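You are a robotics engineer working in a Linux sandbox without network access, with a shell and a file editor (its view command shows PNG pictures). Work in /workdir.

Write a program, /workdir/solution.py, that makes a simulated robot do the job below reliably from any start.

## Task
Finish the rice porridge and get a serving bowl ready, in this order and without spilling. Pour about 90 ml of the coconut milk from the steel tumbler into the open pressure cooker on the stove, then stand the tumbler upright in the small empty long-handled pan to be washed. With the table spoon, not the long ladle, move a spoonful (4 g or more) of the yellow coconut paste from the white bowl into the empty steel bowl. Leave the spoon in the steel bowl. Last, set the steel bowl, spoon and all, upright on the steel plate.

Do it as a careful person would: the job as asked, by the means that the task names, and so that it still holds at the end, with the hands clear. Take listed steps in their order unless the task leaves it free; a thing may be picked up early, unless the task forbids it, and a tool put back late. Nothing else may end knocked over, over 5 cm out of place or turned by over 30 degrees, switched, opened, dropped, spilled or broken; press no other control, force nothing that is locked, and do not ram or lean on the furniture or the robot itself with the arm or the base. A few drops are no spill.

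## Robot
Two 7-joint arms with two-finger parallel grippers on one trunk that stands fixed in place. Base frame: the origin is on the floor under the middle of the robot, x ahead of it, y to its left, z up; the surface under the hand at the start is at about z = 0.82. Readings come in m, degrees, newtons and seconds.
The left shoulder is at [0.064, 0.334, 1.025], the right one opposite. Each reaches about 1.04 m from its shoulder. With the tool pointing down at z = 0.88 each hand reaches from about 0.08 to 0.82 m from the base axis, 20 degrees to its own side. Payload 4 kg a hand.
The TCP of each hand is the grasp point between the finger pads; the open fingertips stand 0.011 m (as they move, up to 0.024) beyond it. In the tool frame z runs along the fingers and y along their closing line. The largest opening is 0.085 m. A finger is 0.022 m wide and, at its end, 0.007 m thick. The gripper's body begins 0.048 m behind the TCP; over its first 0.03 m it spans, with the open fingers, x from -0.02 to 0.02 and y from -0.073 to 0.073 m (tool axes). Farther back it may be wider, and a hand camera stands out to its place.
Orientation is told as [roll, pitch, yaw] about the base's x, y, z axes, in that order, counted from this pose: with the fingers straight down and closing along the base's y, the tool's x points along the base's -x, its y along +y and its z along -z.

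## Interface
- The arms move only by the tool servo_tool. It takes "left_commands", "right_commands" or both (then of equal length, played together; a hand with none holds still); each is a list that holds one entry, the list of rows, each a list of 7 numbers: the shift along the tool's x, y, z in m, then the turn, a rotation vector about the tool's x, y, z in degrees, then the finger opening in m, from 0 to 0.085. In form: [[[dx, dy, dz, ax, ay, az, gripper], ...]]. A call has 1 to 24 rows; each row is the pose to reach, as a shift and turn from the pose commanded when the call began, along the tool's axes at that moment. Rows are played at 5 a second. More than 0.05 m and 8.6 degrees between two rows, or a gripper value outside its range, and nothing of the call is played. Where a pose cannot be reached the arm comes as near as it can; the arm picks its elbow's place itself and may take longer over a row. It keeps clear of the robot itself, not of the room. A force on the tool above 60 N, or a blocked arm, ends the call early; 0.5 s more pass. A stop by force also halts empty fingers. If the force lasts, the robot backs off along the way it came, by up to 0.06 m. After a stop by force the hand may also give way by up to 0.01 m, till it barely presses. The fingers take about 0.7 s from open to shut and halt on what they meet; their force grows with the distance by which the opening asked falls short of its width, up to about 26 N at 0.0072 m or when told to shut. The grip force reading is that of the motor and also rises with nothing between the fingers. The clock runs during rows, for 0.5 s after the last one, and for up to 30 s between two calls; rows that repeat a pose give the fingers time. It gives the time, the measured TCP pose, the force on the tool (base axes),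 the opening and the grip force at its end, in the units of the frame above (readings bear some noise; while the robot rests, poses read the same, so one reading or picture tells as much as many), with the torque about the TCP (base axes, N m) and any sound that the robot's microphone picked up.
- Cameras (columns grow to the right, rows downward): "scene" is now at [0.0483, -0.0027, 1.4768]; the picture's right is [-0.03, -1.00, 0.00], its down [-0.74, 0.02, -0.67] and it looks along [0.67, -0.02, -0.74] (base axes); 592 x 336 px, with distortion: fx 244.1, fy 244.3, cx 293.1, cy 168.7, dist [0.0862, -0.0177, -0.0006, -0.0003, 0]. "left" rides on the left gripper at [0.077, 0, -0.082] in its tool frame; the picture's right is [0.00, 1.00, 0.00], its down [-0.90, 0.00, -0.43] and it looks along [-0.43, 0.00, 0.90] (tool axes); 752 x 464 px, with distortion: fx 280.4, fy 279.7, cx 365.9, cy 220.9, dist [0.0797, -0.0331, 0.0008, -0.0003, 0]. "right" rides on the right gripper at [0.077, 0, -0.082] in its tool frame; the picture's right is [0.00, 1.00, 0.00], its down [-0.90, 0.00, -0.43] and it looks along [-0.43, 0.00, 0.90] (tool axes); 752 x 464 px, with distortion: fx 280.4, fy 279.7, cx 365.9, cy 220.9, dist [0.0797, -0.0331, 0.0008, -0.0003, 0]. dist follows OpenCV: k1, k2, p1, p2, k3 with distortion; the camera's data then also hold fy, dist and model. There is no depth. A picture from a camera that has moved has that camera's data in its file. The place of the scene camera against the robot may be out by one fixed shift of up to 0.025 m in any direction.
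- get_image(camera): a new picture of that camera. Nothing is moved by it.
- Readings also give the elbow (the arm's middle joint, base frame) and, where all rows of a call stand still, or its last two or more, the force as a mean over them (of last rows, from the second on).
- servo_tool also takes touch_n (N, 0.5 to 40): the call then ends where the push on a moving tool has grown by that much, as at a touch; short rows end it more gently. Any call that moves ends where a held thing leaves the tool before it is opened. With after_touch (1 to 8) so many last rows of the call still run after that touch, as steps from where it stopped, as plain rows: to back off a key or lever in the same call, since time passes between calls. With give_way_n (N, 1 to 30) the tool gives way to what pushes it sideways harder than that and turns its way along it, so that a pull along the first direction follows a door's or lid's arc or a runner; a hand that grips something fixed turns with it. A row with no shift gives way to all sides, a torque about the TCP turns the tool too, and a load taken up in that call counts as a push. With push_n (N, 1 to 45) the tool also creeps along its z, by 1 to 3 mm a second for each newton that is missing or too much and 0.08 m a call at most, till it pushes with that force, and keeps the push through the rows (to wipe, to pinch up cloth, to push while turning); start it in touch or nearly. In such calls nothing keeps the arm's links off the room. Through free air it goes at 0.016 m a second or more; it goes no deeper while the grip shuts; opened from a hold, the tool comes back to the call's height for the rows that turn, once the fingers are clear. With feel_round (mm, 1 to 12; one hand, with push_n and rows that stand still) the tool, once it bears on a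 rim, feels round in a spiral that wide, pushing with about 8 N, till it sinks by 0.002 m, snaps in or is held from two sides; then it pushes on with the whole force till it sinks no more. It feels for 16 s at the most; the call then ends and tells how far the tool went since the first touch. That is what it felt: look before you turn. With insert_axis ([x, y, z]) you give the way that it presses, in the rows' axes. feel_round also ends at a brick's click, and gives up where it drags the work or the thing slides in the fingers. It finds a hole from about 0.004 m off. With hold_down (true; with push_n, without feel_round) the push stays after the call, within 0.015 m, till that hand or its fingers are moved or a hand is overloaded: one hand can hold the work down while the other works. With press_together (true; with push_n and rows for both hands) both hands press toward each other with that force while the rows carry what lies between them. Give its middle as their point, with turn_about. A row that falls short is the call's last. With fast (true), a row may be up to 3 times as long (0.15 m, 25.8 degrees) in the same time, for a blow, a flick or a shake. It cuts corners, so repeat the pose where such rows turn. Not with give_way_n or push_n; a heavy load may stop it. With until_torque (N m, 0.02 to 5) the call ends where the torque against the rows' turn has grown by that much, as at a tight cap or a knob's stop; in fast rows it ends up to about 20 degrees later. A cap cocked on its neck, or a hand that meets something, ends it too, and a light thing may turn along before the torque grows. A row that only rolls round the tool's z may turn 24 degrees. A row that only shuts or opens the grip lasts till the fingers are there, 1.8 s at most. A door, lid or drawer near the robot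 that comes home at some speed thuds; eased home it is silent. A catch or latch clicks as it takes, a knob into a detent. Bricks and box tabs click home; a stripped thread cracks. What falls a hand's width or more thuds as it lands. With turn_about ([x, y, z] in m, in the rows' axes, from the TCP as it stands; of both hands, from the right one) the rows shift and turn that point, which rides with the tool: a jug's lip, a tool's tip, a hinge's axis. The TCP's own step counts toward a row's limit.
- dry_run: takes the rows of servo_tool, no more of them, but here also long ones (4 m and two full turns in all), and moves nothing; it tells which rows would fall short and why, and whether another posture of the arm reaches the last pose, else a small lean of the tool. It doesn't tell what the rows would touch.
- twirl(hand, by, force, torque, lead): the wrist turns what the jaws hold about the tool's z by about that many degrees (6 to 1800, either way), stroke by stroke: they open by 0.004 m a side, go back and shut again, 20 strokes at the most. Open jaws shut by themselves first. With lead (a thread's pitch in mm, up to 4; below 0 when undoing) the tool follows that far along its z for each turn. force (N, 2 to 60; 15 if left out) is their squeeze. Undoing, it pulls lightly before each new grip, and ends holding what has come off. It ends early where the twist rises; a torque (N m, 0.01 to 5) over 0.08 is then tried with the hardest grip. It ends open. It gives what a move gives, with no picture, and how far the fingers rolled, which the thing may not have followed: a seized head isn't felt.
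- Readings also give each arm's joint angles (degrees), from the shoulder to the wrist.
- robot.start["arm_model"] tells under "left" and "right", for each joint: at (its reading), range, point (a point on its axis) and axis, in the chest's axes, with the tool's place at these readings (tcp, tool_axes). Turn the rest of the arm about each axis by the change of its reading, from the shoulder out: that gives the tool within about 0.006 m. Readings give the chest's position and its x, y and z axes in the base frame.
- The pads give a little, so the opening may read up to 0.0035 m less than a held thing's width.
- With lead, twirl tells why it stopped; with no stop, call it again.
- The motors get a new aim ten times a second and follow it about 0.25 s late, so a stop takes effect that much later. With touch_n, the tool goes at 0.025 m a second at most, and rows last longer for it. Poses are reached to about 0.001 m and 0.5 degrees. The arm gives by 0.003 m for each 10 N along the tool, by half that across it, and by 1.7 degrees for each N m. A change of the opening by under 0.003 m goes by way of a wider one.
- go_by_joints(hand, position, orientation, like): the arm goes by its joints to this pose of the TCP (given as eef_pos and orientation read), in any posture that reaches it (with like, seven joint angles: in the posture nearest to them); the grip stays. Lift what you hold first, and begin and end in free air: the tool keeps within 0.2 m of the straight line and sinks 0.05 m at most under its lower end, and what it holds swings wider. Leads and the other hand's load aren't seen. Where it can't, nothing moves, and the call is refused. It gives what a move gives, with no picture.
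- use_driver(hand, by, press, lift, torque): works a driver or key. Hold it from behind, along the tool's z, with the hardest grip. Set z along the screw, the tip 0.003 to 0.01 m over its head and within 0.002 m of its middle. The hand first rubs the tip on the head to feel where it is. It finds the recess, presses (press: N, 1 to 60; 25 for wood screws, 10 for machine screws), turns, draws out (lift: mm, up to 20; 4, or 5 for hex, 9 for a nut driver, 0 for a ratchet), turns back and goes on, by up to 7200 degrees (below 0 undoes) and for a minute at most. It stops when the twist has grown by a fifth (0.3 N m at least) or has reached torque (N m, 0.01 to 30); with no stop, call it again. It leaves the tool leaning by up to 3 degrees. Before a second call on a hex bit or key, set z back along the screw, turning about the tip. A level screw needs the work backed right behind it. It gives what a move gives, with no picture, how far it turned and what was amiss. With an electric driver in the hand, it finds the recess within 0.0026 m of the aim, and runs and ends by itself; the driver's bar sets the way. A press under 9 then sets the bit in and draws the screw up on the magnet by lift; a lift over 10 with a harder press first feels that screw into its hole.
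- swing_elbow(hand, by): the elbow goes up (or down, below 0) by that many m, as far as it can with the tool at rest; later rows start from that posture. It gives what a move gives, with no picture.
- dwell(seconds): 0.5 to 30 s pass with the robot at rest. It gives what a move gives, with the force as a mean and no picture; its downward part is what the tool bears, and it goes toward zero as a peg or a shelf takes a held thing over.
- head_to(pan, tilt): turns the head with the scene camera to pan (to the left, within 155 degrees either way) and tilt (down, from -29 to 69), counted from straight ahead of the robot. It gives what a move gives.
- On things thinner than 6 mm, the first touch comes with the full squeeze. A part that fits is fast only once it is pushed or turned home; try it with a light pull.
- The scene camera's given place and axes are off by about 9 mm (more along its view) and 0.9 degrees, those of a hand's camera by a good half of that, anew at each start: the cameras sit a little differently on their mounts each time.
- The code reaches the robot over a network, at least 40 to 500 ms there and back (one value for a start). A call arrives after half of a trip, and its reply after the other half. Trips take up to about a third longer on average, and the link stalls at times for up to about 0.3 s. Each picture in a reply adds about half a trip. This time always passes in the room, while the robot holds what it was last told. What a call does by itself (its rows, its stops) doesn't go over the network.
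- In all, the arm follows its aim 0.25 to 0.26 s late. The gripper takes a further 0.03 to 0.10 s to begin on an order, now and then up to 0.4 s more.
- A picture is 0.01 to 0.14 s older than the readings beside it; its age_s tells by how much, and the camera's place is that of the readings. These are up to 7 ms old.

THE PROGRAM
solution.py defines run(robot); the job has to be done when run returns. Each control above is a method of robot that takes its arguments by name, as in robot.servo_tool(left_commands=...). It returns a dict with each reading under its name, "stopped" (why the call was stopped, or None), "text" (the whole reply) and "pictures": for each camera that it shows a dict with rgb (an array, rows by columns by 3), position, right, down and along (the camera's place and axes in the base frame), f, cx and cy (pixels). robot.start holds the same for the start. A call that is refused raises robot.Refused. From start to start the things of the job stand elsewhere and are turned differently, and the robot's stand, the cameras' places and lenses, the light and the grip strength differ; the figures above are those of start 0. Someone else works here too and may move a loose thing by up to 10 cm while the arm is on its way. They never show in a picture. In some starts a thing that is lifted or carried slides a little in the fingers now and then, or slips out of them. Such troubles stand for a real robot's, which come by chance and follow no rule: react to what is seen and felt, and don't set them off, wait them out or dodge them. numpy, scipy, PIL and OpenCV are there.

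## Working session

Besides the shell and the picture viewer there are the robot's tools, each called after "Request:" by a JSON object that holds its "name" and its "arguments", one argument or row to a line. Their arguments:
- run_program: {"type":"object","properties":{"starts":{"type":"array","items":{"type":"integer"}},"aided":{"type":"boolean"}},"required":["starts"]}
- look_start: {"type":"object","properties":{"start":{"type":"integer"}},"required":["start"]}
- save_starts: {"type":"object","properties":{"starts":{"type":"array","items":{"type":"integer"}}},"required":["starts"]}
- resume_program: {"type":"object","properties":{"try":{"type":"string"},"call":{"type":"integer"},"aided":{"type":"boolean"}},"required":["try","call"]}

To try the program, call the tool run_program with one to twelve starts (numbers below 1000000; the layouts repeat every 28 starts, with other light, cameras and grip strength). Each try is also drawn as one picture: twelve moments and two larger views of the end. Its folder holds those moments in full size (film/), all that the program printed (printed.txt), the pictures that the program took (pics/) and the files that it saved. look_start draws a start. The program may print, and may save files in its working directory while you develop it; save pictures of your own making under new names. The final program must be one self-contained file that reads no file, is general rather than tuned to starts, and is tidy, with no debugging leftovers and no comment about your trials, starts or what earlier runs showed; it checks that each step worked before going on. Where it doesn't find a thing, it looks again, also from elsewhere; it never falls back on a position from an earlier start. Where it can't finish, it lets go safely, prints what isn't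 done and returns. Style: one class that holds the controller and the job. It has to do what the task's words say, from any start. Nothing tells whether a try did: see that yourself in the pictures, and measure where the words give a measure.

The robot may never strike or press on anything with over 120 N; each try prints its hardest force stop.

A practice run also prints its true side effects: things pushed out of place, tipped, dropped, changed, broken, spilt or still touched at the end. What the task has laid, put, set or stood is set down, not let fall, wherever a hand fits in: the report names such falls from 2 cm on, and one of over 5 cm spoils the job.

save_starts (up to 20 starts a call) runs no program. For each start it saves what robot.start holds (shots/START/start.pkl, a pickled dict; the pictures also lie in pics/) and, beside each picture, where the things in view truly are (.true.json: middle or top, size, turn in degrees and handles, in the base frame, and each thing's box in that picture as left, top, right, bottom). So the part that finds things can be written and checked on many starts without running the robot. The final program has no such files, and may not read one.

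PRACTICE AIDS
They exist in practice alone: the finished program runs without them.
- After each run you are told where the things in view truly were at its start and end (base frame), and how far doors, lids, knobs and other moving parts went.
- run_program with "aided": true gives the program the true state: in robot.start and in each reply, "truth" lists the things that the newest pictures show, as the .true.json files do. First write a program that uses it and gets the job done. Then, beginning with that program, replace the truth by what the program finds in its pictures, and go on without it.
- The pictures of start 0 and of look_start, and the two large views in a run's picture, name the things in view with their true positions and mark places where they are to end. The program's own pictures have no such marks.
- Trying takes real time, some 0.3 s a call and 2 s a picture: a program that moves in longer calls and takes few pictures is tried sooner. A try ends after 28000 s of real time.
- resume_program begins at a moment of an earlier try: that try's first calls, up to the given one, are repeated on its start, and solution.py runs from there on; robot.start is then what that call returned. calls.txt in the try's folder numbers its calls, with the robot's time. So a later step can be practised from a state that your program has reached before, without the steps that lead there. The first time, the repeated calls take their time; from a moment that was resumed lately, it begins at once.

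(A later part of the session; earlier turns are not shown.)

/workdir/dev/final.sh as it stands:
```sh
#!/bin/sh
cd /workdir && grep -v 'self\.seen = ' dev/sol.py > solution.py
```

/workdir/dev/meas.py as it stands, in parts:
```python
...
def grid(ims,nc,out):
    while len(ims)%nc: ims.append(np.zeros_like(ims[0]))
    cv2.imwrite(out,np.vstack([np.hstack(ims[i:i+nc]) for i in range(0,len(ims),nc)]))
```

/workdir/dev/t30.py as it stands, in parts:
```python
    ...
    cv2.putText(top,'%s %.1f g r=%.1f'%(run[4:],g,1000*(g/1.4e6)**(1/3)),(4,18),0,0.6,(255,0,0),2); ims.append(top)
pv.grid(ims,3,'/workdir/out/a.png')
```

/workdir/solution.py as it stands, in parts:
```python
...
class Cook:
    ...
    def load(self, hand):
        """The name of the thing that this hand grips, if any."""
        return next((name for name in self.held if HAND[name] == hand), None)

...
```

Request:
{"name": "run_program", "arguments": {
  "starts": [62,68,73,57],
  "aided": true
}}

```text
start 62: the program ran to its end; ended at 516 s after 77 calls; force stops 0; side effects: spilled 3 ml or g; paste spoon is still touched; something was spilt; picture: runs/027_start62/film.png
truly, at the start (base frame, m): tumbler of coconut milk middle [0.669, -0.017, 0.866], turned 88.0 degrees; pressure cooker middle [0.893, 0.008, 1.003], turned -90.0 degrees; milk pan middle [0.661, -0.359, 0.869], turned -85.0 degrees; spoon middle [0.376, 0.294, 0.829], turned 92.0 degrees; white bowl of coconut paste middle [0.451, 0.072, 0.85], turned -176.0 degrees; steel bowl middle [0.505, 0.459, 0.845], turned -122.0 degrees; steel plate top [0.415, -0.181, 0.821], turned 9.0 degrees; steel plate middle [0.415, -0.181, 0.83], turned 9.0 degrees; ladle middle [0.418, -0.677, 0.825], turned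 -89.0 degrees
truly, at the end (base frame, m): tumbler of coconut milk middle [0.669, -0.017, 0.866], turned 88.0 degrees; pressure cooker middle [0.893, 0.008, 1.003], turned -90.0 degrees; milk pan middle [0.661, -0.359, 0.869], turned -85.0 degrees; spoon middle [0.504, 0.419, 0.913], turned 90.0 degrees; white bowl of coconut paste middle [0.451, 0.072, 0.85], turned -176.0 degrees; steel bowl middle [0.505, 0.459, 0.845], turned -122.0 degrees; steel plate top [0.415, -0.181, 0.821], turned 9.0 degrees; ladle middle [0.418, -0.677, 0.825], turned -89.0 degrees; pressure weight middle [0.835, 0.215, 0.837], turned -90.0 degrees; onion middle [0.53, -0.93, 0.859], turned -90.0 degrees; top left drawer unit drawer middle [0.564, 0.737, 0.708], slid to 0.0 (shut 0.0, open 0.475); garlic bulb middle [0.56, -1.0, 0.846], turned -50.0 degrees
truly, parts that move: top left drawer unit drawer slides from 0 (shut) to 475 (open) mm: 0 at the start, 0 to 0 on the way, 0 at the end; left burner knob turns from 0 (shut) to 180 (open) degrees: 0 at the start, 0 to 0 on the way, 0 at the end; right burner knob turns from 0 (shut) to 180 (open) degrees: 0 at the start, 0 to 0 on the way, 0 at the end; lighter button slides from 0 (shut) to 14 (open) mm: -0 at the start, -0 to -0 on the way, -0 at the end; left pot cupboard door turns from 0 (shut) to 108 (open) degrees: 0 at the start, 0 to 0 on the way, 0 at the end; right pot cupboard door turns from 0 (shut) to 108 (open) degrees: 0 at the start, 0 to 0 on the way, 0 at the end
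W loaded [-0.48, -0.58, -0.63, -0.6, -0.6, -0.59] -0.5800
W emptied [-0.46, -0.52, -0.47, -0.51, -0.53, -0.48] -0.4950
weighed 8.7 g, seen 12.7 g
Moved about 13 g of coconut paste.

start 68: the program ran to its end; ended at 533 s after 77 calls; force stops 0; side effects: spilled 5 ml or g; paste spoon is still touched; something was spilt; picture: runs/027_start68/film.png
truly, at the start (base frame, m): tumbler of coconut milk middle [0.564, 0.015, 0.866], turned -176.0 degrees; pressure cooker middle [0.893, 0.058, 1.003], turned -90.0 degrees; milk pan middle [0.57, -0.497, 0.869], turned -98.0 degrees; spoon middle [0.397, 0.313, 0.829], turned -150.0 degrees; white bowl of coconut paste middle [0.441, 0.049, 0.85], turned -3.0 degrees; steel bowl middle [0.524, 0.515, 0.845], turned -40.0 degrees; steel plate top [0.425, -0.158, 0.821], turned 102.0 degrees; steel plate middle [0.425, -0.158, 0.83], turned 102.0 degrees; ladle middle [0.418, -0.627, 0.825], turned -89.0 degrees
truly, at the end (base frame, m): tumbler of coconut milk middle [0.564, 0.015, 0.866], turned -176.0 degrees; pressure cooker middle [0.893, 0.058, 1.003], turned -90.0 degrees; milk pan middle [0.57, -0.497, 0.869], turned -98.0 degrees; spoon middle [0.506, 0.545, 0.914], turned -60.0 degrees; white bowl of coconut paste middle [0.441, 0.049, 0.85], turned -3.0 degrees; steel bowl middle [0.524, 0.515, 0.845], turned -40.0 degrees; steel plate top [0.425, -0.158, 0.821], turned 102.0 degrees; ladle middle [0.418, -0.627, 0.825], turned -89.0 degrees; top left drawer unit drawer middle [0.564, 0.787, 0.708], slid to 0.0 (shut 0.0, open 0.475); onion middle [0.53, -0.88, 0.859], turned -90.0 degrees; garlic bulb middle [0.56, -0.95, 0.846], turned -50.0 degrees; ginger root middle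 [0.46, -0.94, 0.834], turned -10.0 degrees; second left drawer unit drawer middle [0.564, 0.787, 0.581], slid to 0.0 (shut 0.0, open 0.475)
truly, parts that move: top left drawer unit drawer slides from 0 (shut) to 475 (open) mm: 0 at the start, 0 to 0 on the way, 0 at the end; left burner knob turns from 0 (shut) to 180 (open) degrees: 0 at the start, 0 to 0 on the way, 0 at the end; right burner knob turns from 0 (shut) to 180 (open) degrees: 0 at the start, 0 to 0 on the way, 0 at the end; lighter button slides from 0 (shut) to 14 (open) mm: -0 at the start, -0 to -0 on the way, -0 at the end; left pot cupboard door turns from 0 (shut) to 108 (open) degrees: 0 at the start, 0 to 0 on the way, 0 at the end; second left drawer unit drawer slides from 0 (shut) to 475 (open) mm: 0 at the start, 0 to 0 on the way, 0 at the end
W loaded [-0.64, -0.62, -0.55, -0.59, -0.58, -0.59] -0.5950
W emptied [-0.49, -0.51, -0.53, -0.48, -0.51, -0.49] -0.5017
weighed 9.5 g, seen 12.2 g
Moved about 12 g of coconut paste.

start 73: the program ran to its end; ended at 518 s after 75 calls; force stops 0; side effects: spilled 5 ml or g; paste spoon is still touched; something was spilt; picture: runs/027_start73/film.png
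truly, at the start (base frame, m): tumbler of coconut milk middle [0.696, -0.041, 0.866], turned 66.0 degrees; pressure cooker middle [0.893, 0.008, 1.003], turned -90.0 degrees; milk pan middle [0.665, -0.329, 0.869], turned -96.0 degrees; spoon middle [0.411, 0.373, 0.829], turned -105.0 degrees; white bowl of coconut paste middle [0.575, 0.114, 0.85], turned -175.0 degrees; steel bowl middle [0.586, 0.303, 0.845], turned -177.0 degrees; steel plate top [0.403, -0.096, 0.821], turned -87.0 degrees; steel plate middle [0.403, -0.096, 0.83], turned -87.0 degrees; ladle middle [0.418, -0.677, 0.825], turned -89.0 degrees
truly, at the end (base frame, m): tumbler of coconut milk middle [0.696, -0.041, 0.866], turned 66.0 degrees; pressure cooker middle [0.893, 0.008, 1.003], turned -90.0 degrees; milk pan middle [0.665, -0.329, 0.869], turned -96.0 degrees; spoon middle [0.587, 0.341, 0.913], turned -90.0 degrees; white bowl of coconut paste middle [0.575, 0.114, 0.85], turned -175.0 degrees; steel bowl middle [0.586, 0.303, 0.845], turned -177.0 degrees; steel plate top [0.403, -0.096, 0.821], turned -87.0 degrees; ladle middle [0.418, -0.677, 0.825], turned -89.0 degrees; pressure weight middle [0.835, 0.215, 0.837], turned -90.0 degrees; cooker lid middle [0.918, 0.432, 0.845], turned -152.0 degrees; onion middle [0.53, -0.93, 0.859], turned -90.0 degrees; top left drawer unit drawer middle [0.564, 0.737, 0.708], slid to 0.0 (shut 0.0, open 0.475); left burner knob middle [0.766, -0.03, 0.873], turned to 0.0 degrees (shut 0.0, open 180.0); garlic bulb middle [0.56, -1.0, 0.846], turned -50.0 degrees
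truly, parts that move: top left drawer unit drawer slides from 0 (shut) to 475 (open) mm: 0 at the start, 0 to 0 on the way, 0 at the end; left burner knob turns from 0 (shut) to 180 (open) degrees: 0 at the start, 0 to 0 on the way, 0 at the end; right burner knob turns from 0 (shut) to 180 (open) degrees: 0 at the start, 0 to 0 on the way, 0 at the end; lighter button slides from 0 (shut) to 14 (open) mm: -0 at the start, -0 to -0 on the way, -0 at the end; left pot cupboard door turns from 0 (shut) to 108 (open) degrees: 0 at the start, 0 to 0 on the way, 0 at the end; second left drawer unit drawer slides from 0 (shut) to 475 (open) mm: 0 at the start, 0 to 0 on the way, 0 at the end
W loaded [-0.55, -0.58, -0.64, -0.61, -0.57, -0.57] -0.5867
W emptied [-0.51, -0.53, -0.48, -0.47, -0.45, -0.56] -0.5000
weighed 8.8 g, seen 12.2 g
Moved about 12 g of coconut paste.

start 57: the program ran to its end; ended at 527 s after 75 calls; force stops 0; side effects: paste spoon is still touched; picture: runs/027_start57/film.png
truly, at the start (base frame, m): tumbler of coconut milk middle [0.702, -0.104, 0.866], turned -86.0 degrees; pressure cooker middle [0.893, 0.008, 1.003], turned -90.0 degrees; milk pan middle [0.608, -0.36, 0.869], turned -172.0 degrees; spoon middle [0.384, 0.145, 0.829], turned -47.0 degrees; white bowl of coconut paste middle [0.578, 0.122, 0.85], turned 79.0 degrees; steel bowl middle [0.391, 0.352, 0.845], turned 86.0 degrees; steel plate top [0.461, -0.09, 0.821], turned 82.0 degrees; steel plate middle [0.461, -0.09, 0.83], turned 82.0 degrees; ladle middle [0.418, -0.677, 0.825], turned -89.0 degrees
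truly, at the end (base frame, m): tumbler of coconut milk middle [0.702, -0.104, 0.866], turned -86.0 degrees; pressure cooker middle [0.893, 0.008, 1.003], turned -90.0 degrees; milk pan middle [0.608, -0.36, 0.869], turned -172.0 degrees; spoon middle [0.4, 0.389, 0.912], turned -100.0 degrees; white bowl of coconut paste middle [0.578, 0.122, 0.85], turned 79.0 degrees; steel bowl middle [0.391, 0.352, 0.845], turned 86.0 degrees; steel plate top [0.461, -0.09, 0.821], turned 82.0 degrees; ladle middle [0.418, -0.677, 0.825], turned -89.0 degrees; onion middle [0.53, -0.93, 0.859], turned -90.0 degrees; top left drawer unit drawer middle [0.564, 0.737, 0.708], slid to 0.0 (shut 0.0, open 0.475); garlic bulb middle [0.56, -1.0, 0.846], turned -50.0 degrees
truly, parts that move: top left drawer unit drawer slides from 0 (shut) to 475 (open) mm: 0 at the start, 0 to 0 on the way, 0 at the end; left burner knob turns from 0 (shut) to 180 (open) degrees: 0 at the start, 0 to 0 on the way, 0 at the end; right burner knob turns from 0 (shut) to 180 (open) degrees: 0 at the start, 0 to 0 on the way, 0 at the end; lighter button slides from 0 (shut) to 14 (open) mm: -0 at the start, -0 to -0 on the way, -0 at the end; left pot cupboard door turns from 0 (shut) to 108 (open) degrees: 0 at the start, 0 to 0 on the way, 0 at the end; right pot cupboard door turns from 0 (shut) to 108 (open) degrees: 0 at the start, 0 to 0 on the way, 0 at the end
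W loaded [-0.58, -0.52, -0.58, -0.52, -0.57, -0.48] -0.5417
W emptied [-0.45, -0.43, -0.42, -0.44, -0.41, -0.35] -0.4167
weighed 12.7 g, seen 6.6 g
Moved about 7 g of coconut paste.
```

```bash
cd /workdir; dev/final.sh; cmp solution.py dev/final_v6.py && echo "final restored"; python3 - <<'E'
import sys,glob,cv2,numpy as np
sys.path.insert(0,'dev'); import pv
ims=[]
for s in (62,68,73,57):
    P=pv.load(f'027_start{s}')
    for p in P[-2:]: ims.append(cv2.resize(p['pic']['rgb'][0:400,120:620],None,fx=0.8,fy=0.8,interpolation=cv2.INTER_AREA)); cv2.putText(ims[-1],str(s),(4,20),0,0.7,(255,0,0),2)
    f=cv2.imread(sorted(glob.glob(f'runs/027_start{s}/film/*.png'))[-1])[...,::-1]
    h,w=f.shape[:2]; ims.append(cv2.resize(f[int(h*.25):int(h*.9),int(w*.1):int(w*.6)],(400,320),interpolation=cv2.INTER_CUBIC))
pv.grid(ims,3,'out/a.png')
E
```

```text
final restored
```

View /workdir/out/a.png

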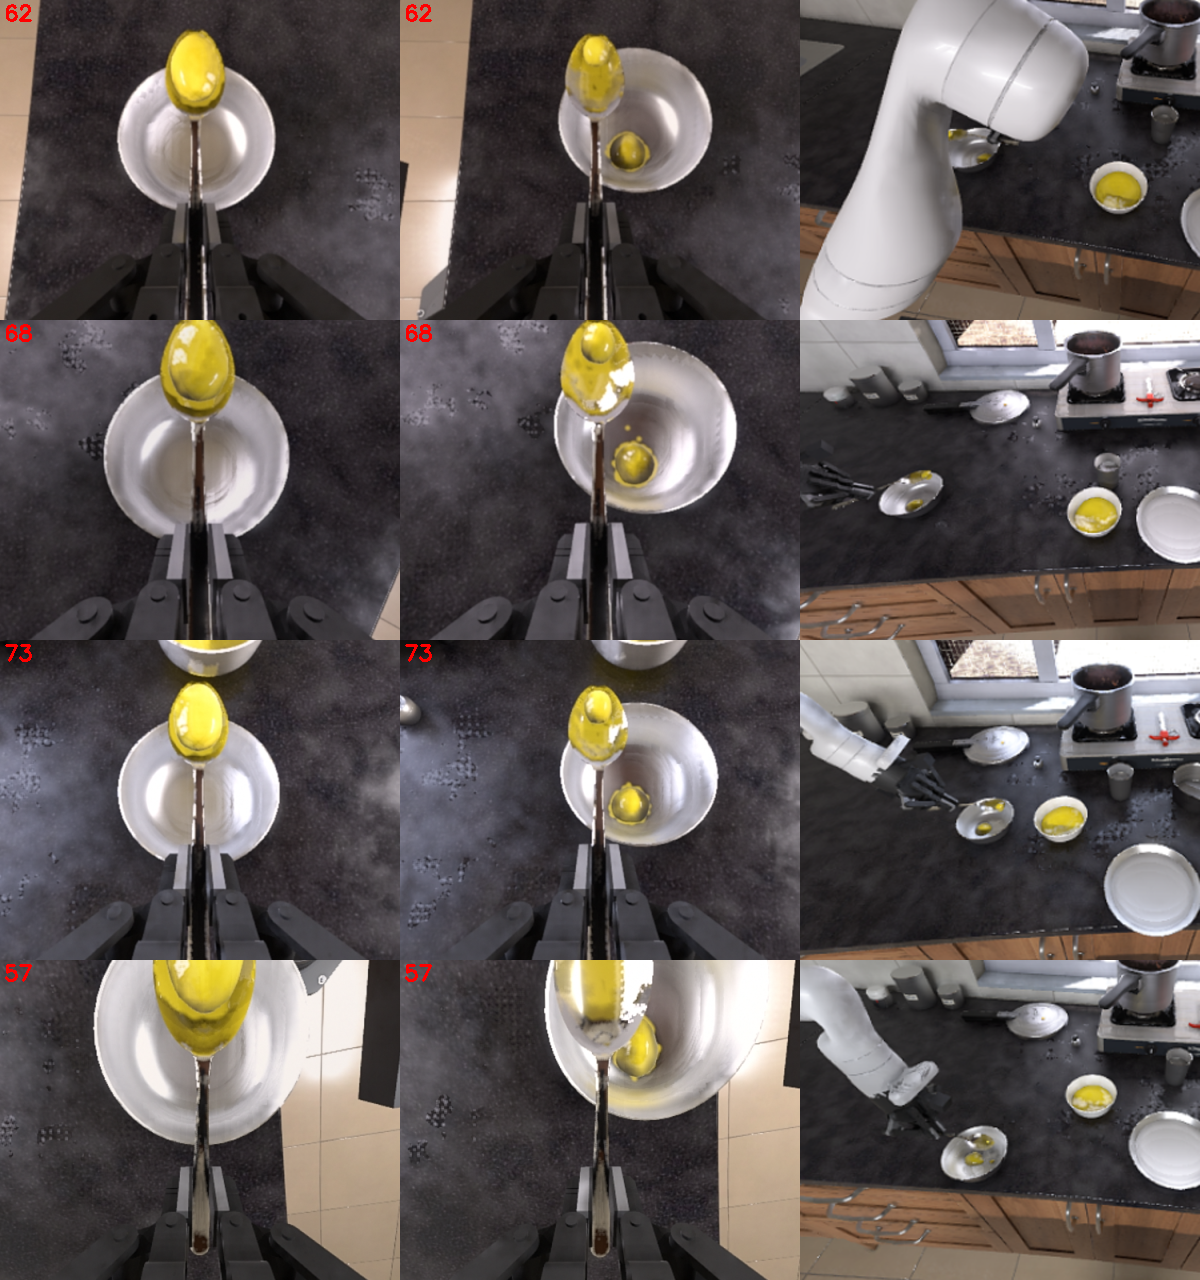

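Request:
{"name": "run_program", "arguments": {
  "starts": [1008,1009,1010,1011,1012,1013,1014,1015,1016,1017]
}}

```text
start 1008: the program ran to its end; ended at 295 s after 157 calls; force stops 0; side effects: none; picture: runs/028_start1008/film.png
truly, at the start (base frame, m): tumbler of coconut milk middle [0.566, -0.1, 0.866], turned -60.0 degrees; pressure cooker middle [0.793, 0.058, 1.003], turned -90.0 degrees; milk pan middle [0.504, -0.397, 0.869], turned -68.0 degrees; spoon middle [0.293, 0.108, 0.829], turned 42.0 degrees; white bowl of coconut paste middle [0.475, 0.13, 0.85], turned -83.0 degrees; steel bowl middle [0.391, 0.43, 0.845], turned -174.0 degrees; steel plate top [0.35, -0.09, 0.821], turned -90.0 degrees; ladle middle [0.318, -0.627, 0.825], turned -89.0 degrees; right burner knob middle [0.666, -0.291, 0.873], turned to 0.0 degrees (shut 0.0, open 180.0); steel plate middle [0.35, -0.09, 0.83], turned -90.0 degrees
truly, at the end (base frame, m): tumbler of coconut milk middle [0.477, -0.328, 0.871], turned 162.0 degrees; pressure cooker middle [0.793, 0.058, 1.003], turned -90.0 degrees; milk pan middle [0.504, -0.397, 0.869], turned -68.0 degrees; spoon middle [0.33, -0.037, 0.87], turned -69.0 degrees; white bowl of coconut paste middle [0.475, 0.13, 0.85], turned -83.0 degrees; steel bowl middle [0.35, -0.09, 0.849], turned 27.0 degrees; steel plate top [0.35, -0.09, 0.821], turned -90.0 degrees; ladle middle [0.318, -0.627, 0.825], turned -89.0 degrees; onion middle [0.43, -0.88, 0.859], turned -90.0 degrees; pestle middle [0.855, -0.781, 0.914], turned -64.0 degrees; garlic bulb middle [0.46, -0.95, 0.846], turned -50.0 degrees; top left drawer unit drawer middle [0.464, 0.787, 0.708], slid to 0.0 (shut 0.0,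 open 0.475); ginger root middle [0.36, -0.94, 0.834], turned -10.0 degrees; gas cock middle [0.908, -0.61, 0.889], turned to 90.0 degrees (shut 0.0, open 90.0); cooker lid middle [0.818, 0.482, 0.845], turned -152.0 degrees
truly, parts that move: right burner knob turns from 0 (shut) to 180 (open) degrees: 0 at the start, 0 to 0 on the way, 0 at the end; top left drawer unit drawer slides from 0 (shut) to 475 (open) mm: 0 at the start, 0 to 0 on the way, 0 at the end; gas cock turns from 0 (shut) to 90 (open) degrees: 90 at the start, 90 to 90 on the way, 90 at the end; left burner knob turns from 0 (shut) to 180 (open) degrees: 0 at the start, 0 to 0 on the way, 0 at the end; lighter button slides from 0 (shut) to 14 (open) mm: -0 at the start, -0 to -0 on the way, -0 at the end; right pot cupboard door turns from 0 (shut) to 108 (open) degrees: 0 at the start, 0 to 0 on the way, 0 at the end
Poured 92 ml of coconut milk.
Moved about 10 g of coconut paste.
The job is done.

start 1009: the program ran to its end; ended at 319 s after 164 calls; force stops 0; side effects: none; picture: runs/028_start1009/film.png
truly, at the start (base frame, m): tumbler of coconut milk middle [0.702, -0.104, 0.866], turned -86.0 degrees; pressure cooker middle [0.893, 0.008, 1.003], turned -90.0 degrees; milk pan middle [0.608, -0.36, 0.869], turned -172.0 degrees; spoon middle [0.384, 0.145, 0.829], turned -47.0 degrees; white bowl of coconut paste middle [0.578, 0.122, 0.85], turned 79.0 degrees; steel bowl middle [0.391, 0.352, 0.845], turned 86.0 degrees; steel plate top [0.461, -0.09, 0.821], turned 82.0 degrees; right burner knob middle [0.766, -0.341, 0.873], turned to 0.0 degrees (shut 0.0, open 180.0); steel plate middle [0.461, -0.09, 0.83], turned 82.0 degrees; lighter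 button middle [0.817, -0.182, 0.916], slid to -0.0 (shut 0.0, open 0.014); ladle middle [0.418, -0.677, 0.825], turned -89.0 degrees
truly, at the end (base frame, m): tumbler of coconut milk middle [0.682, -0.347, 0.872], turned -159.0 degrees; pressure cooker middle [0.893, 0.008, 1.003], turned -90.0 degrees; milk pan middle [0.607, -0.36, 0.869], turned -172.0 degrees; spoon middle [0.419, -0.062, 0.869], turned -31.0 degrees; white bowl of coconut paste middle [0.578, 0.122, 0.85], turned 79.0 degrees; steel bowl middle [0.463, -0.089, 0.849], turned 157.0 degrees; steel plate top [0.461, -0.09, 0.821], turned 82.0 degrees; ladle middle [0.418, -0.677, 0.825], turned -89.0 degrees; onion middle [0.53, -0.93, 0.859], turned -90.0 degrees; top left drawer unit drawer middle [0.564, 0.737, 0.708], slid to 0.0 (shut 0.0, open 0.475); garlic bulb middle [0.56, -1.0, 0.846], turned -50.0 degrees
truly, parts that move: right burner knob turns from 0 (shut) to 180 (open) degrees: 0 at the start, 0 to 0 on the way, -0 at the end; lighter button slides from 0 (shut) to 14 (open) mm: -0 at the start, -0 to -0 on the way, -0 at the end; top left drawer unit drawer slides from 0 (shut) to 475 (open) mm: 0 at the start, 0 to 0 on the way, 0 at the end; left burner knob turns from 0 (shut) to 180 (open) degrees: 0 at the start, 0 to 0 on the way, -0 at the end; left pot cupboard door turns from 0 (shut) to 108 (open) degrees: 0 at the start, 0 to 0 on the way, 0 at the end; right pot cupboard door turns from 0 (shut) to 108 (open) degrees: 0 at the start, 0 to 0 on the way, 0 at the end
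Poured 92 ml of coconut milk.
Moved about 12 g of coconut paste.
The job is done.

start 1010: the program ran to its end; ended at 311 s after 158 calls; force stops 0; side effects: none; picture: runs/028_start1010/film.png
truly, at the start (base frame, m): tumbler of coconut milk middle [0.593, -0.064, 0.866], turned 6.0 degrees; pressure cooker middle [0.893, 0.008, 1.003], turned -90.0 degrees; milk pan middle [0.637, -0.355, 0.869], turned -90.0 degrees; spoon middle [0.411, 0.099, 0.829], turned -79.0 degrees; white bowl of coconut paste middle [0.561, 0.056, 0.85], turned 90.0 degrees; steel bowl middle [0.592, 0.439, 0.845], turned 35.0 degrees; steel plate top [0.435, -0.199, 0.821], turned 89.0 degrees; steel plate middle [0.435, -0.199, 0.83], turned 89.0 degrees; ladle middle [0.418, -0.677, 0.825], turned -89.0 degrees
truly, at the end (base frame, m): tumbler of coconut milk middle [0.64, -0.279, 0.871], turned -124.0 degrees; pressure cooker middle [0.893, 0.008, 1.003], turned -90.0 degrees; milk pan middle [0.637, -0.355, 0.869], turned -90.0 degrees; spoon middle [0.478, -0.167, 0.87], turned -142.0 degrees; white bowl of coconut paste middle [0.561, 0.056, 0.85], turned 90.0 degrees; steel bowl middle [0.436, -0.201, 0.849], turned -36.0 degrees; steel plate top [0.435, -0.199, 0.821], turned 89.0 degrees; ladle middle [0.418, -0.677, 0.825], turned -89.0 degrees; onion middle [0.53, -0.93, 0.859], turned -90.0 degrees; top left drawer unit drawer middle [0.564, 0.737, 0.708], slid to 0.0 (shut 0.0, open 0.475); garlic bulb middle [0.56, -1.0, 0.846], turned -50.0 degrees
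truly, parts that move: top left drawer unit drawer slides from 0 (shut) to 475 (open) mm: 0 at the start, 0 to 0 on the way, 0 at the end; left burner knob turns from 0 (shut) to 180 (open) degrees: 0 at the start, 0 to 0 on the way, 0 at the end; right burner knob turns from 0 (shut) to 180 (open) degrees: 0 at the start, 0 to 0 on the way, 0 at the end; lighter button slides from 0 (shut) to 14 (open) mm: -0 at the start, -0 to -0 on the way, -0 at the end; left pot cupboard door turns from 0 (shut) to 108 (open) degrees: 0 at the start, 0 to 0 on the way, 0 at the end; right pot cupboard door turns from 0 (shut) to 108 (open) degrees: 0 at the start, 0 to 0 on the way, 0 at the end; second left drawer unit drawer slides from 0 (shut) to 475 (open) mm: 0 at the start, 0 to 0 on the way, 0 at the end
Poured 90 ml of coconut milk.
Moved about 14 g of coconut paste.
The job is done.

start 1011: the program ran to its end; ended at 320 s after 157 calls; force stops 0; side effects: none; picture: runs/028_start1011/film.png
truly, at the start (base frame, m): tumbler of coconut milk middle [0.61, -0.04, 0.866], turned -177.0 degrees; pressure cooker middle [0.893, 0.058, 1.003], turned -90.0 degrees; milk pan middle [0.626, -0.441, 0.869], turned -97.0 degrees; spoon middle [0.414, 0.123, 0.829], turned -34.0 degrees; white bowl of coconut paste middle [0.59, 0.15, 0.85], turned -90.0 degrees; steel bowl middle [0.551, 0.421, 0.845], turned -144.0 degrees; steel plate top [0.415, -0.128, 0.821], turned -88.0 degrees; steel plate middle [0.415, -0.128, 0.83], turned -88.0 degrees; ladle middle [0.418, -0.627, 0.825], turned -89.0 degrees
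truly, at the end (base frame, m): tumbler of coconut milk middle [0.641, -0.366, 0.871], turned 46.0 degrees; pressure cooker middle [0.893, 0.058, 1.003], turned -90.0 degrees; milk pan middle [0.626, -0.441, 0.869], turned -97.0 degrees; spoon middle [0.464, -0.1, 0.87], turned -152.0 degrees; white bowl of coconut paste middle [0.59, 0.15, 0.85], turned -90.0 degrees; steel bowl middle [0.415, -0.128, 0.849], turned 165.0 degrees; steel plate top [0.415, -0.128, 0.821], turned -88.0 degrees; ladle middle [0.418, -0.627, 0.825], turned -89.0 degrees; onion middle [0.53, -0.88, 0.859], turned -90.0 degrees; garlic bulb middle [0.56, -0.95, 0.846], turned -50.0 degrees; ginger root middle [0.46, -0.94, 0.834], turned -10.0 degrees; top left drawer unit drawer middle [0.564, 0.787, 0.708], slid to 0.0 (shut 0.0, open 0.475)
truly, parts that move: top left drawer unit drawer slides from 0 (shut) to 475 (open) mm: 0 at the start, 0 to 0 on the way, 0 at the end; left burner knob turns from 0 (shut) to 180 (open) degrees: 0 at the start, 0 to 0 on the way, 0 at the end; right burner knob turns from 0 (shut) to 180 (open) degrees: 0 at the start, 0 to 0 on the way, 0 at the end; lighter button slides from 0 (shut) to 14 (open) mm: -0 at the start, -0 to -0 on the way, -0 at the end; right pot cupboard door turns from 0 (shut) to 108 (open) degrees: 0 at the start, 0 to 0 on the way, 0 at the end; left pot cupboard door turns from 0 (shut) to 108 (open) degrees: 0 at the start, 0 to 0 on the way, 0 at the end; second left drawer unit drawer slides from 0 (shut) to 475 (open) mm: 0 at the start, 0 to 0 on the way, 0 at the end
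Poured 90 ml of coconut milk.
Moved about 14 g of coconut paste.
The job is done.

start 1012: the program ran to its end; ended at 354 s after 158 calls; force stops 0; side effects: none; picture: runs/028_start1012/film.png
truly, at the start (base frame, m): tumbler of coconut milk middle [0.65, -0.034, 0.866], turned 116.0 degrees; pressure cooker middle [0.843, 0.058, 1.003], turned -90.0 degrees; milk pan middle [0.445, -0.362, 0.869], turned -176.0 degrees; spoon middle [0.336, 0.264, 0.829], turned 87.0 degrees; white bowl of coconut paste middle [0.542, 0.133, 0.85], turned -137.0 degrees; steel bowl middle [0.451, 0.522, 0.845], turned 158.0 degrees; steel plate top [0.4, -0.09, 0.821], turned -90.0 degrees; ladle middle [0.368, -0.627, 0.825], turned -89.0 degrees; steel plate middle [0.4, -0.09, 0.83], turned -90.0 degrees; right burner knob middle [0.716, -0.291, 0.873], turned to 0.0 degrees (shut 0.0, open 180.0)
truly, at the end (base frame, m): tumbler of coconut milk middle [0.518, -0.362, 0.871], turned 11.0 degrees; pressure cooker middle [0.843, 0.058, 1.003], turned -90.0 degrees; milk pan middle [0.445, -0.362, 0.869], turned -176.0 degrees; spoon middle [0.368, -0.046, 0.87], turned -52.0 degrees; white bowl of coconut paste middle [0.542, 0.133, 0.85], turned -137.0 degrees; steel bowl middle [0.401, -0.089, 0.849], turned -2.0 degrees; steel plate top [0.4, -0.09, 0.821], turned -90.0 degrees; ladle middle [0.368, -0.627, 0.825], turned -89.0 degrees; onion middle [0.48, -0.88, 0.859], turned -90.0 degrees; garlic bulb middle [0.51, -0.95, 0.846], turned -50.0 degrees; ginger root middle [0.41, -0.94, 0.834], turned -10.0 degrees; top left drawer unit drawer middle [0.514, 0.787, 0.708], slid to 0.0 (shut 0.0, open 0.475)
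truly, parts that move: right burner knob turns from 0 (shut) to 180 (open) degrees: 0 at the start, 0 to 0 on the way, 0 at the end; top left drawer unit drawer slides from 0 (shut) to 475 (open) mm: 0 at the start, 0 to 0 on the way, 0 at the end; left burner knob turns from 0 (shut) to 180 (open) degrees: 0 at the start, 0 to 0 on the way, 0 at the end; lighter button slides from 0 (shut) to 14 (open) mm: -0 at the start, -0 to -0 on the way, -0 at the end; left pot cupboard door turns from 0 (shut) to 108 (open) degrees: 0 at the start, 0 to 0 on the way, 0 at the end; right pot cupboard door turns from 0 (shut) to 108 (open) degrees: 0 at the start, 0 to 0 on the way, 0 at the end; second left drawer unit drawer slides from 0 (shut) to 475 (open) mm: 0 at the start, 0 to 0 on the way, 0 at the end
Poured 88 ml of coconut milk.
Moved about 17 g of coconut paste.
The job is done.

start 1013: the program ran to its end; ended at 364 s after 202 calls; force stops 0; side effects: none; picture: runs/028_start1013/film.png
truly, at the start (base frame, m): tumbler of coconut milk middle [0.703, -0.044, 0.866], turned 103.0 degrees; pressure cooker middle [0.893, 0.008, 1.003], turned -90.0 degrees; milk pan middle [0.625, -0.553, 0.869], turned -73.0 degrees; spoon middle [0.398, 0.228, 0.829], turned 110.0 degrees; white bowl of coconut paste middle [0.591, 0.112, 0.85], turned 3.0 degrees; steel bowl middle [0.555, 0.305, 0.845], turned -175.0 degrees; steel plate top [0.517, -0.1, 0.821], turned 75.0 degrees; steel plate middle [0.517, -0.1, 0.83], turned 75.0 degrees; ladle middle [0.418, -0.677, 0.825], turned -89.0 degrees
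truly, at the end (base frame, m): tumbler of coconut milk middle [0.605, -0.483, 0.871], turned 41.0 degrees; pressure cooker middle [0.893, 0.008, 1.003], turned -90.0 degrees; milk pan middle [0.625, -0.553, 0.869], turned -72.0 degrees; spoon middle [0.476, -0.137, 0.871], turned 21.0 degrees; white bowl of coconut paste middle [0.591, 0.112, 0.85], turned 3.0 degrees; steel bowl middle [0.519, -0.097, 0.849], turned 150.0 degrees; steel plate top [0.517, -0.1, 0.821], turned 75.0 degrees; ladle middle [0.418, -0.677, 0.825], turned -89.0 degrees; onion middle [0.53, -0.93, 0.859], turned -90.0 degrees; top left drawer unit drawer middle [0.564, 0.737, 0.708], slid to 0.0 (shut 0.0, open 0.475); garlic bulb middle [0.56, -1.0, 0.846], turned -50.0 degrees
truly, parts that move: top left drawer unit drawer slides from 0 (shut) to 475 (open) mm: 0 at the start, 0 to 0 on the way, 0 at the end; left burner knob turns from 0 (shut) to 180 (open) degrees: 0 at the start, 0 to 0 on the way, 0 at the end; right burner knob turns from 0 (shut) to 180 (open) degrees: 0 at the start, 0 to 0 on the way, 0 at the end; lighter button slides from 0 (shut) to 14 (open) mm: -0 at the start, -0 to -0 on the way, -0 at the end; left pot cupboard door turns from 0 (shut) to 108 (open) degrees: 0 at the start, 0 to 0 on the way, 0 at the end; right pot cupboard door turns from 0 (shut) to 108 (open) degrees: 0 at the start, 0 to 0 on the way, 0 at the end; second left drawer unit drawer slides from 0 (shut) to 475 (open) mm: 0 at the start, 0 to 0 on the way, 0 at the end
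Poured 93 ml of coconut milk.
Trouble: the spoon has slipped out of the fingers.
Moved about 10 g of coconut paste.
Trouble: the steel bowl has slipped out of the fingers.
The job is done.

start 1014: the program ran to its end; ended at 406 s after 176 calls; force stops 0; side effects: none; picture: runs/028_start1014/film.png
truly, at the start (base frame, m): tumbler of coconut milk middle [0.669, -0.017, 0.866], turned 88.0 degrees; pressure cooker middle [0.893, 0.008, 1.003], turned -90.0 degrees; milk pan middle [0.661, -0.359, 0.869], turned -85.0 degrees; spoon middle [0.376, 0.294, 0.829], turned 92.0 degrees; white bowl of coconut paste middle [0.451, 0.072, 0.85], turned -176.0 degrees; steel bowl middle [0.505, 0.459, 0.845], turned -122.0 degrees; steel plate top [0.415, -0.181, 0.821], turned 9.0 degrees; steel plate middle [0.415, -0.181, 0.83], turned 9.0 degrees; right burner knob middle [0.766, -0.341, 0.873], turned to 0.0 degrees (shut 0.0, open 180.0); lighter button middle [0.817, -0.182, 0.916], slid to -0.0 (shut 0.0, open 0.014); ladle middle [0.418, -0.677, 0.825], turned -89.0 degrees
truly, at the end (base frame, m): tumbler of coconut milk middle [0.661, -0.283, 0.871], turned -37.0 degrees; pressure cooker middle [0.893, 0.008, 1.003], turned -90.0 degrees; milk pan middle [0.661, -0.359, 0.869], turned -85.0 degrees; spoon middle [0.403, -0.13, 0.869], turned -85.0 degrees; white bowl of coconut paste middle [0.451, 0.072, 0.85], turned -176.0 degrees; steel bowl middle [0.411, -0.183, 0.849], turned 75.0 degrees; steel plate top [0.415, -0.181, 0.821], turned 9.0 degrees; ladle middle [0.418, -0.677, 0.825], turned -89.0 degrees; onion middle [0.53, -0.93, 0.859], turned -90.0 degrees; top left drawer unit drawer middle [0.564, 0.737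, 0.708], slid to 0.0 (shut 0.0, open 0.475); garlic bulb middle [0.56, -1.0, 0.846], turned -50.0 degrees
truly, parts that move: right burner knob turns from 0 (shut) to 180 (open) degrees: 0 at the start, 0 to 0 on the way, 0 at the end; lighter button slides from 0 (shut) to 14 (open) mm: -0 at the start, -0 to -0 on the way, -0 at the end; top left drawer unit drawer slides from 0 (shut) to 475 (open) mm: 0 at the start, 0 to 0 on the way, 0 at the end; left burner knob turns from 0 (shut) to 180 (open) degrees: 0 at the start, 0 to 0 on the way, 0 at the end; left pot cupboard door turns from 0 (shut) to 108 (open) degrees: 0 at the start, 0 to 0 on the way, 0 at the end; right pot cupboard door turns from 0 (shut) to 108 (open) degrees: 0 at the start, 0 to 0 on the way, 0 at the end; second left drawer unit drawer slides from 0 (shut) to 475 (open) mm: 0 at the start, 0 to 0 on the way, 0 at the end; left store cupboard door turns from 0 (shut) to 108 (open) degrees: 0 at the start, 0 to 0 on the way, 0 at the end
Poured 91 ml of coconut milk.
Moved about 7 g of coconut paste.
The job is done.

start 1015: the program ran to its end; ended at 354 s after 196 calls; force stops 0; side effects: none; picture: runs/028_start1015/film.png
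truly, at the start (base frame, m): tumbler of coconut milk middle [0.659, -0.253, 0.866], turned -115.0 degrees; pressure cooker middle [0.843, -0.042, 1.003], turned -90.0 degrees; milk pan middle [0.559, -0.494, 0.869], turned -54.0 degrees; spoon middle [0.319, 0.033, 0.829], turned 70.0 degrees; white bowl of coconut paste middle [0.539, 0.037, 0.85], turned -10.0 degrees; steel bowl middle [0.437, 0.252, 0.845], turned 52.0 degrees; steel plate top [0.4, -0.19, 0.821], turned -90.0 degrees; steel plate middle [0.4, -0.19, 0.83], turned -90.0 degrees; right burner knob middle [0.716, -0.391, 0.873], turned to 0.0 degrees (shut 0.0, open 180.0)
truly, at the end (base frame, m): tumbler of coconut milk middle [0.517, -0.432, 0.871], turned -162.0 degrees; pressure cooker middle [0.843, -0.042, 1.003], turned -90.0 degrees; milk pan middle [0.559, -0.494, 0.869], turned -54.0 degrees; spoon middle [0.425, -0.136, 0.871], turned -121.0 degrees; white bowl of coconut paste middle [0.539, 0.037, 0.85], turned -10.0 degrees; steel bowl middle [0.394, -0.188, 0.849], turned -118.0 degrees; steel plate top [0.4, -0.19, 0.821], turned -90.0 degrees; ladle middle [0.368, -0.727, 0.825], turned -89.0 degrees; right burner knob middle [0.716, -0.391, 0.873], turned to 0.0 degrees (shut 0.0, open 180.0); top left drawer unit drawer middle [0.514, 0.687, 0.708], slid to 0.0 (shut 0.0, open 0.475); onion middle [0.48, -0.98, 0.859], turned -90.0 degrees
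truly, parts that move: right burner knob turns from 0 (shut) to 180 (open) degrees: 0 at the start, 0 to 0 on the way, 0 at the end; top left drawer unit drawer slides from 0 (shut) to 475 (open) mm: 0 at the start, 0 to 0 on the way, 0 at the end; left burner knob turns from 0 (shut) to 180 (open) degrees: 0 at the start, 0 to 0 on the way, 0 at the end; lighter button slides from 0 (shut) to 14 (open) mm: -0 at the start, -0 to -0 on the way, -0 at the end; right pot cupboard door turns from 0 (shut) to 108 (open) degrees: 0 at the start, 0 to 0 on the way, 0 at the end; left pot cupboard door turns from 0 (shut) to 108 (open) degrees: 0 at the start, 0 to 0 on the way, 0 at the end
Poured 90 ml of coconut milk.
Trouble: the spoon has slipped out of the fingers.
Moved about 15 g of coconut paste.
The job is done.

start 1016: the program ran to its end; ended at 307 s after 147 calls; force stops 0; side effects: none; picture: runs/028_start1016/film.png
truly, at the start (base frame, m): tumbler of coconut milk middle [0.67, 0.119, 0.866], turned -32.0 degrees; pressure cooker middle [0.893, 0.058, 1.003], turned -90.0 degrees; milk pan middle [0.554, -0.327, 0.869], turned 163.0 degrees; spoon middle [0.499, 0.102, 0.829], turned 23.0 degrees; white bowl of coconut paste middle [0.577, 0.326, 0.85], turned -77.0 degrees; steel bowl middle [0.509, 0.508, 0.845], turned -26.0 degrees; steel plate top [0.45, -0.09, 0.821], turned -90.0 degrees; ladle middle [0.418, -0.627, 0.825], turned -89.0 degrees; steel plate middle [0.45, -0.09, 0.83], turned -90.0 degrees
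truly, at the end (base frame, m): tumbler of coconut milk middle [0.626, -0.353, 0.871], turned -30.0 degrees; pressure cooker middle [0.893, 0.058, 1.003], turned -90.0 degrees; milk pan middle [0.554, -0.327, 0.869], turned 163.0 degrees; spoon middle [0.412, -0.053, 0.87], turned -51.0 degrees; white bowl of coconut paste middle [0.577, 0.326, 0.85], turned -77.0 degrees; steel bowl middle [0.449, -0.092, 0.849], turned -155.0 degrees; steel plate top [0.45, -0.09, 0.821], turned -90.0 degrees; ladle middle [0.418, -0.627, 0.825], turned -89.0 degrees; onion middle [0.53, -0.88, 0.859], turned -90.0 degrees; garlic bulb middle [0.56, -0.95, 0.846], turned -50.0 degrees; ginger root middle [0.46, -0.94, 0.834], turned -10.0 degrees; top left drawer unit drawer middle [0.564, 0.787, 0.708], slid to 0.0 (shut 0.0, open 0.475)
truly, parts that move: top left drawer unit drawer slides from 0 (shut) to 475 (open) mm: 0 at the start, 0 to 0 on the way, 0 at the end; left burner knob turns from 0 (shut) to 180 (open) degrees: 0 at the start, 0 to 0 on the way, 0 at the end; right burner knob turns from 0 (shut) to 180 (open) degrees: 0 at the start, 0 to 0 on the way, 0 at the end; lighter button slides from 0 (shut) to 14 (open) mm: -0 at the start, -0 to -0 on the way, -0 at the end; gas cock turns from 0 (shut) to 90 (open) degrees: 90 at the start, 90 to 90 on the way, 90 at the end; right pot cupboard door turns from 0 (shut) to 108 (open) degrees: 0 at the start, 0 to 0 on the way, 0 at the end; second left drawer unit drawer slides from 0 (shut) to 475 (open) mm: 0 at the start, 0 to 0 on the way, 0 at the end
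Poured 91 ml of coconut milk.
Moved about 17 g of coconut paste.
The job is done.

start 1017: the program ran to its end; ended at 525 s after 319 calls; force stops 0; side effects: kanji bowl tipped; picture: runs/028_start1017/film.png
truly, at the start (base frame, m): tumbler of coconut milk middle [0.512, -0.047, 0.866], turned -5.0 degrees; pressure cooker middle [0.843, 0.058, 1.003], turned -90.0 degrees; milk pan middle [0.587, -0.305, 0.869], turned -90.0 degrees; spoon middle [0.386, 0.061, 0.829], turned 106.0 degrees; white bowl of coconut paste middle [0.472, 0.26, 0.85], turned 117.0 degrees; steel bowl middle [0.464, 0.491, 0.845], turned -127.0 degrees; steel plate top [0.382, -0.284, 0.821], turned -97.0 degrees; steel plate middle [0.382, -0.284, 0.83], turned -97.0 degrees; ladle middle [0.368, -0.627, 0.825], turned -89.0 degrees; right burner knob middle [0.716, -0.291, 0.873], turned to 0.0 degrees (shut 0.0, open 180.0)
truly, at the end (base frame, m): tumbler of coconut milk middle [0.593, -0.229, 0.871], turned -126.0 degrees; pressure cooker middle [0.843, 0.058, 1.003], turned -90.0 degrees; milk pan middle [0.587, -0.305, 0.869], turned -90.0 degrees; spoon middle [0.352, 0.414, 0.829], turned -5.0 degrees; white bowl of coconut paste middle [0.472, 0.26, 0.85], turned 117.0 degrees; steel bowl middle [0.458, 0.352, 0.873], turned -174.0 degrees; steel plate top [0.382, -0.284, 0.821], turned -97.0 degrees; ladle middle [0.368, -0.627, 0.825], turned -89.0 degrees; onion middle [0.48, -0.88, 0.859], turned -90.0 degrees; garlic bulb middle [0.51, -0.95, 0.846], turned -50.0 degrees; ginger root middle [0.41, -0.94, 0.834], turned -10.0 degrees; top left drawer unit drawer middle [0.514, 0.787, 0.708], slid to 0.0 (shut 0.0, open 0.475)
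truly, parts that move: right burner knob turns from 0 (shut) to 180 (open) degrees: 0 at the start, 0 to 0 on the way, 0 at the end; top left drawer unit drawer slides from 0 (shut) to 475 (open) mm: 0 at the start, 0 to 0 on the way, 0 at the end; left burner knob turns from 0 (shut) to 180 (open) degrees: 0 at the start, 0 to 0 on the way, 0 at the end; lighter button slides from 0 (shut) to 14 (open) mm: -0 at the start, -0 to -0 on the way, -0 at the end; right pot cupboard door turns from 0 (shut) to 108 (open) degrees: 0 at the start, 0 to 0 on the way, 0 at the end; second left drawer unit drawer slides from 0 (shut) to 475 (open) mm: 0 at the start, 0 to 0 on the way, 0 at the end
Poured 90 ml of coconut milk.
Moved about 11 g of coconut paste.
Trouble: the steel bowl has slipped out of the fingers.
Trouble: the steel bowl is not to be seen.
Trouble: the steel bowl is not to be seen.
Trouble: the steel bowl is not to be seen.
Trouble: the steel bowl is not to be seen.
Trouble: the steel bowl is not to be seen.
Not done: set the steel bowl on the plate.
```

```bash
cd /workdir; awk 'NR>=112 && NR<=150' runs/028_start1017/calls.txt | cut -c1-160 | tr '\n' ';'; echo; ls runs/028_start1017/pics | grep left.png | tr '\n' ' '; ls runs/028_start1017/film
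```

```text
112 235.7 s servo_tool;113 236.9 s dwell;114 236.9 s get_image;115 238.4 s servo_tool;116 239.6 s dwell;117 239.7 s get_image;118 242.1 s servo_tool;119 243.6 s dry_run;120 245.4 s servo_tool;121 246.6 s dwell;122 246.7 s get_image;123 248.3 s servo_tool;124 249.5 s dwell;125 249.6 s get_image;126 253.4 s servo_tool;127 254.6 s servo_tool;128 256.4 s servo_tool;129 257.6 s dwell;130 257.7 s get_image;131 258.9 s dry_run;132 259.0 s dry_run;133 259.1 s dry_run;134 259.2 s dry_run;135 259.5 s dry_run;136 259.6 s dry_run;137 259.7 s dry_run;138 259.8 s dry_run;139 259.9 s dry_run;140 260.0 s dry_run;141 260.1 s dry_run;142 260.2 s dry_run;143 260.4 s dry_run;144 260.5 s dry_run;145 260.6 s dry_run;146 260.7 s dry_run;147 260.9 s dry_run;148 261.0 s dry_run;149 261.2 s dry_run;150 261.5 s dry_run;
000_left.png 007_left.png 011_left.png 015_left.png 018_left.png 096_left.png 100_left.png 108_left.png 112_left.png 122_left.png 128_left.png 133_left.png 139_left.png 143_left.png 148_left.png 151_left.png 157_left.png 185_left.png 189_left.png 192_left.png 197_left.png 200_left.png 207_left.png 210_left.png 213_left.png 216_left.png 221_left.png 225_left.png 228_left.png 232_left.png 236_left.png 242_left.png 245_left.png 249_left.png 252_left.png 256_left.png 261_left.png 264_left.png 268_left.png 271_left.png 278_left.png 281_left.png 284_left.png 287_left.png 292_left.png 296_left.png 299_left.png 303_left.png 306_left.png 313_left.png 316_left.png 319_left.png 322_left.png 327_left.png 331_left.png 334_left.png 338_left.png 341_left.png 348_left.png 351_left.png 354_left.png 357_left.png 00_0s.png
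01_31s.png
02_55s.png
03_92s.png
04_121s.png
05_150s.png
06_190s.png
07_227s.png
08_283s.png
09_359s.png
10_423s.png
11_525s.png
```

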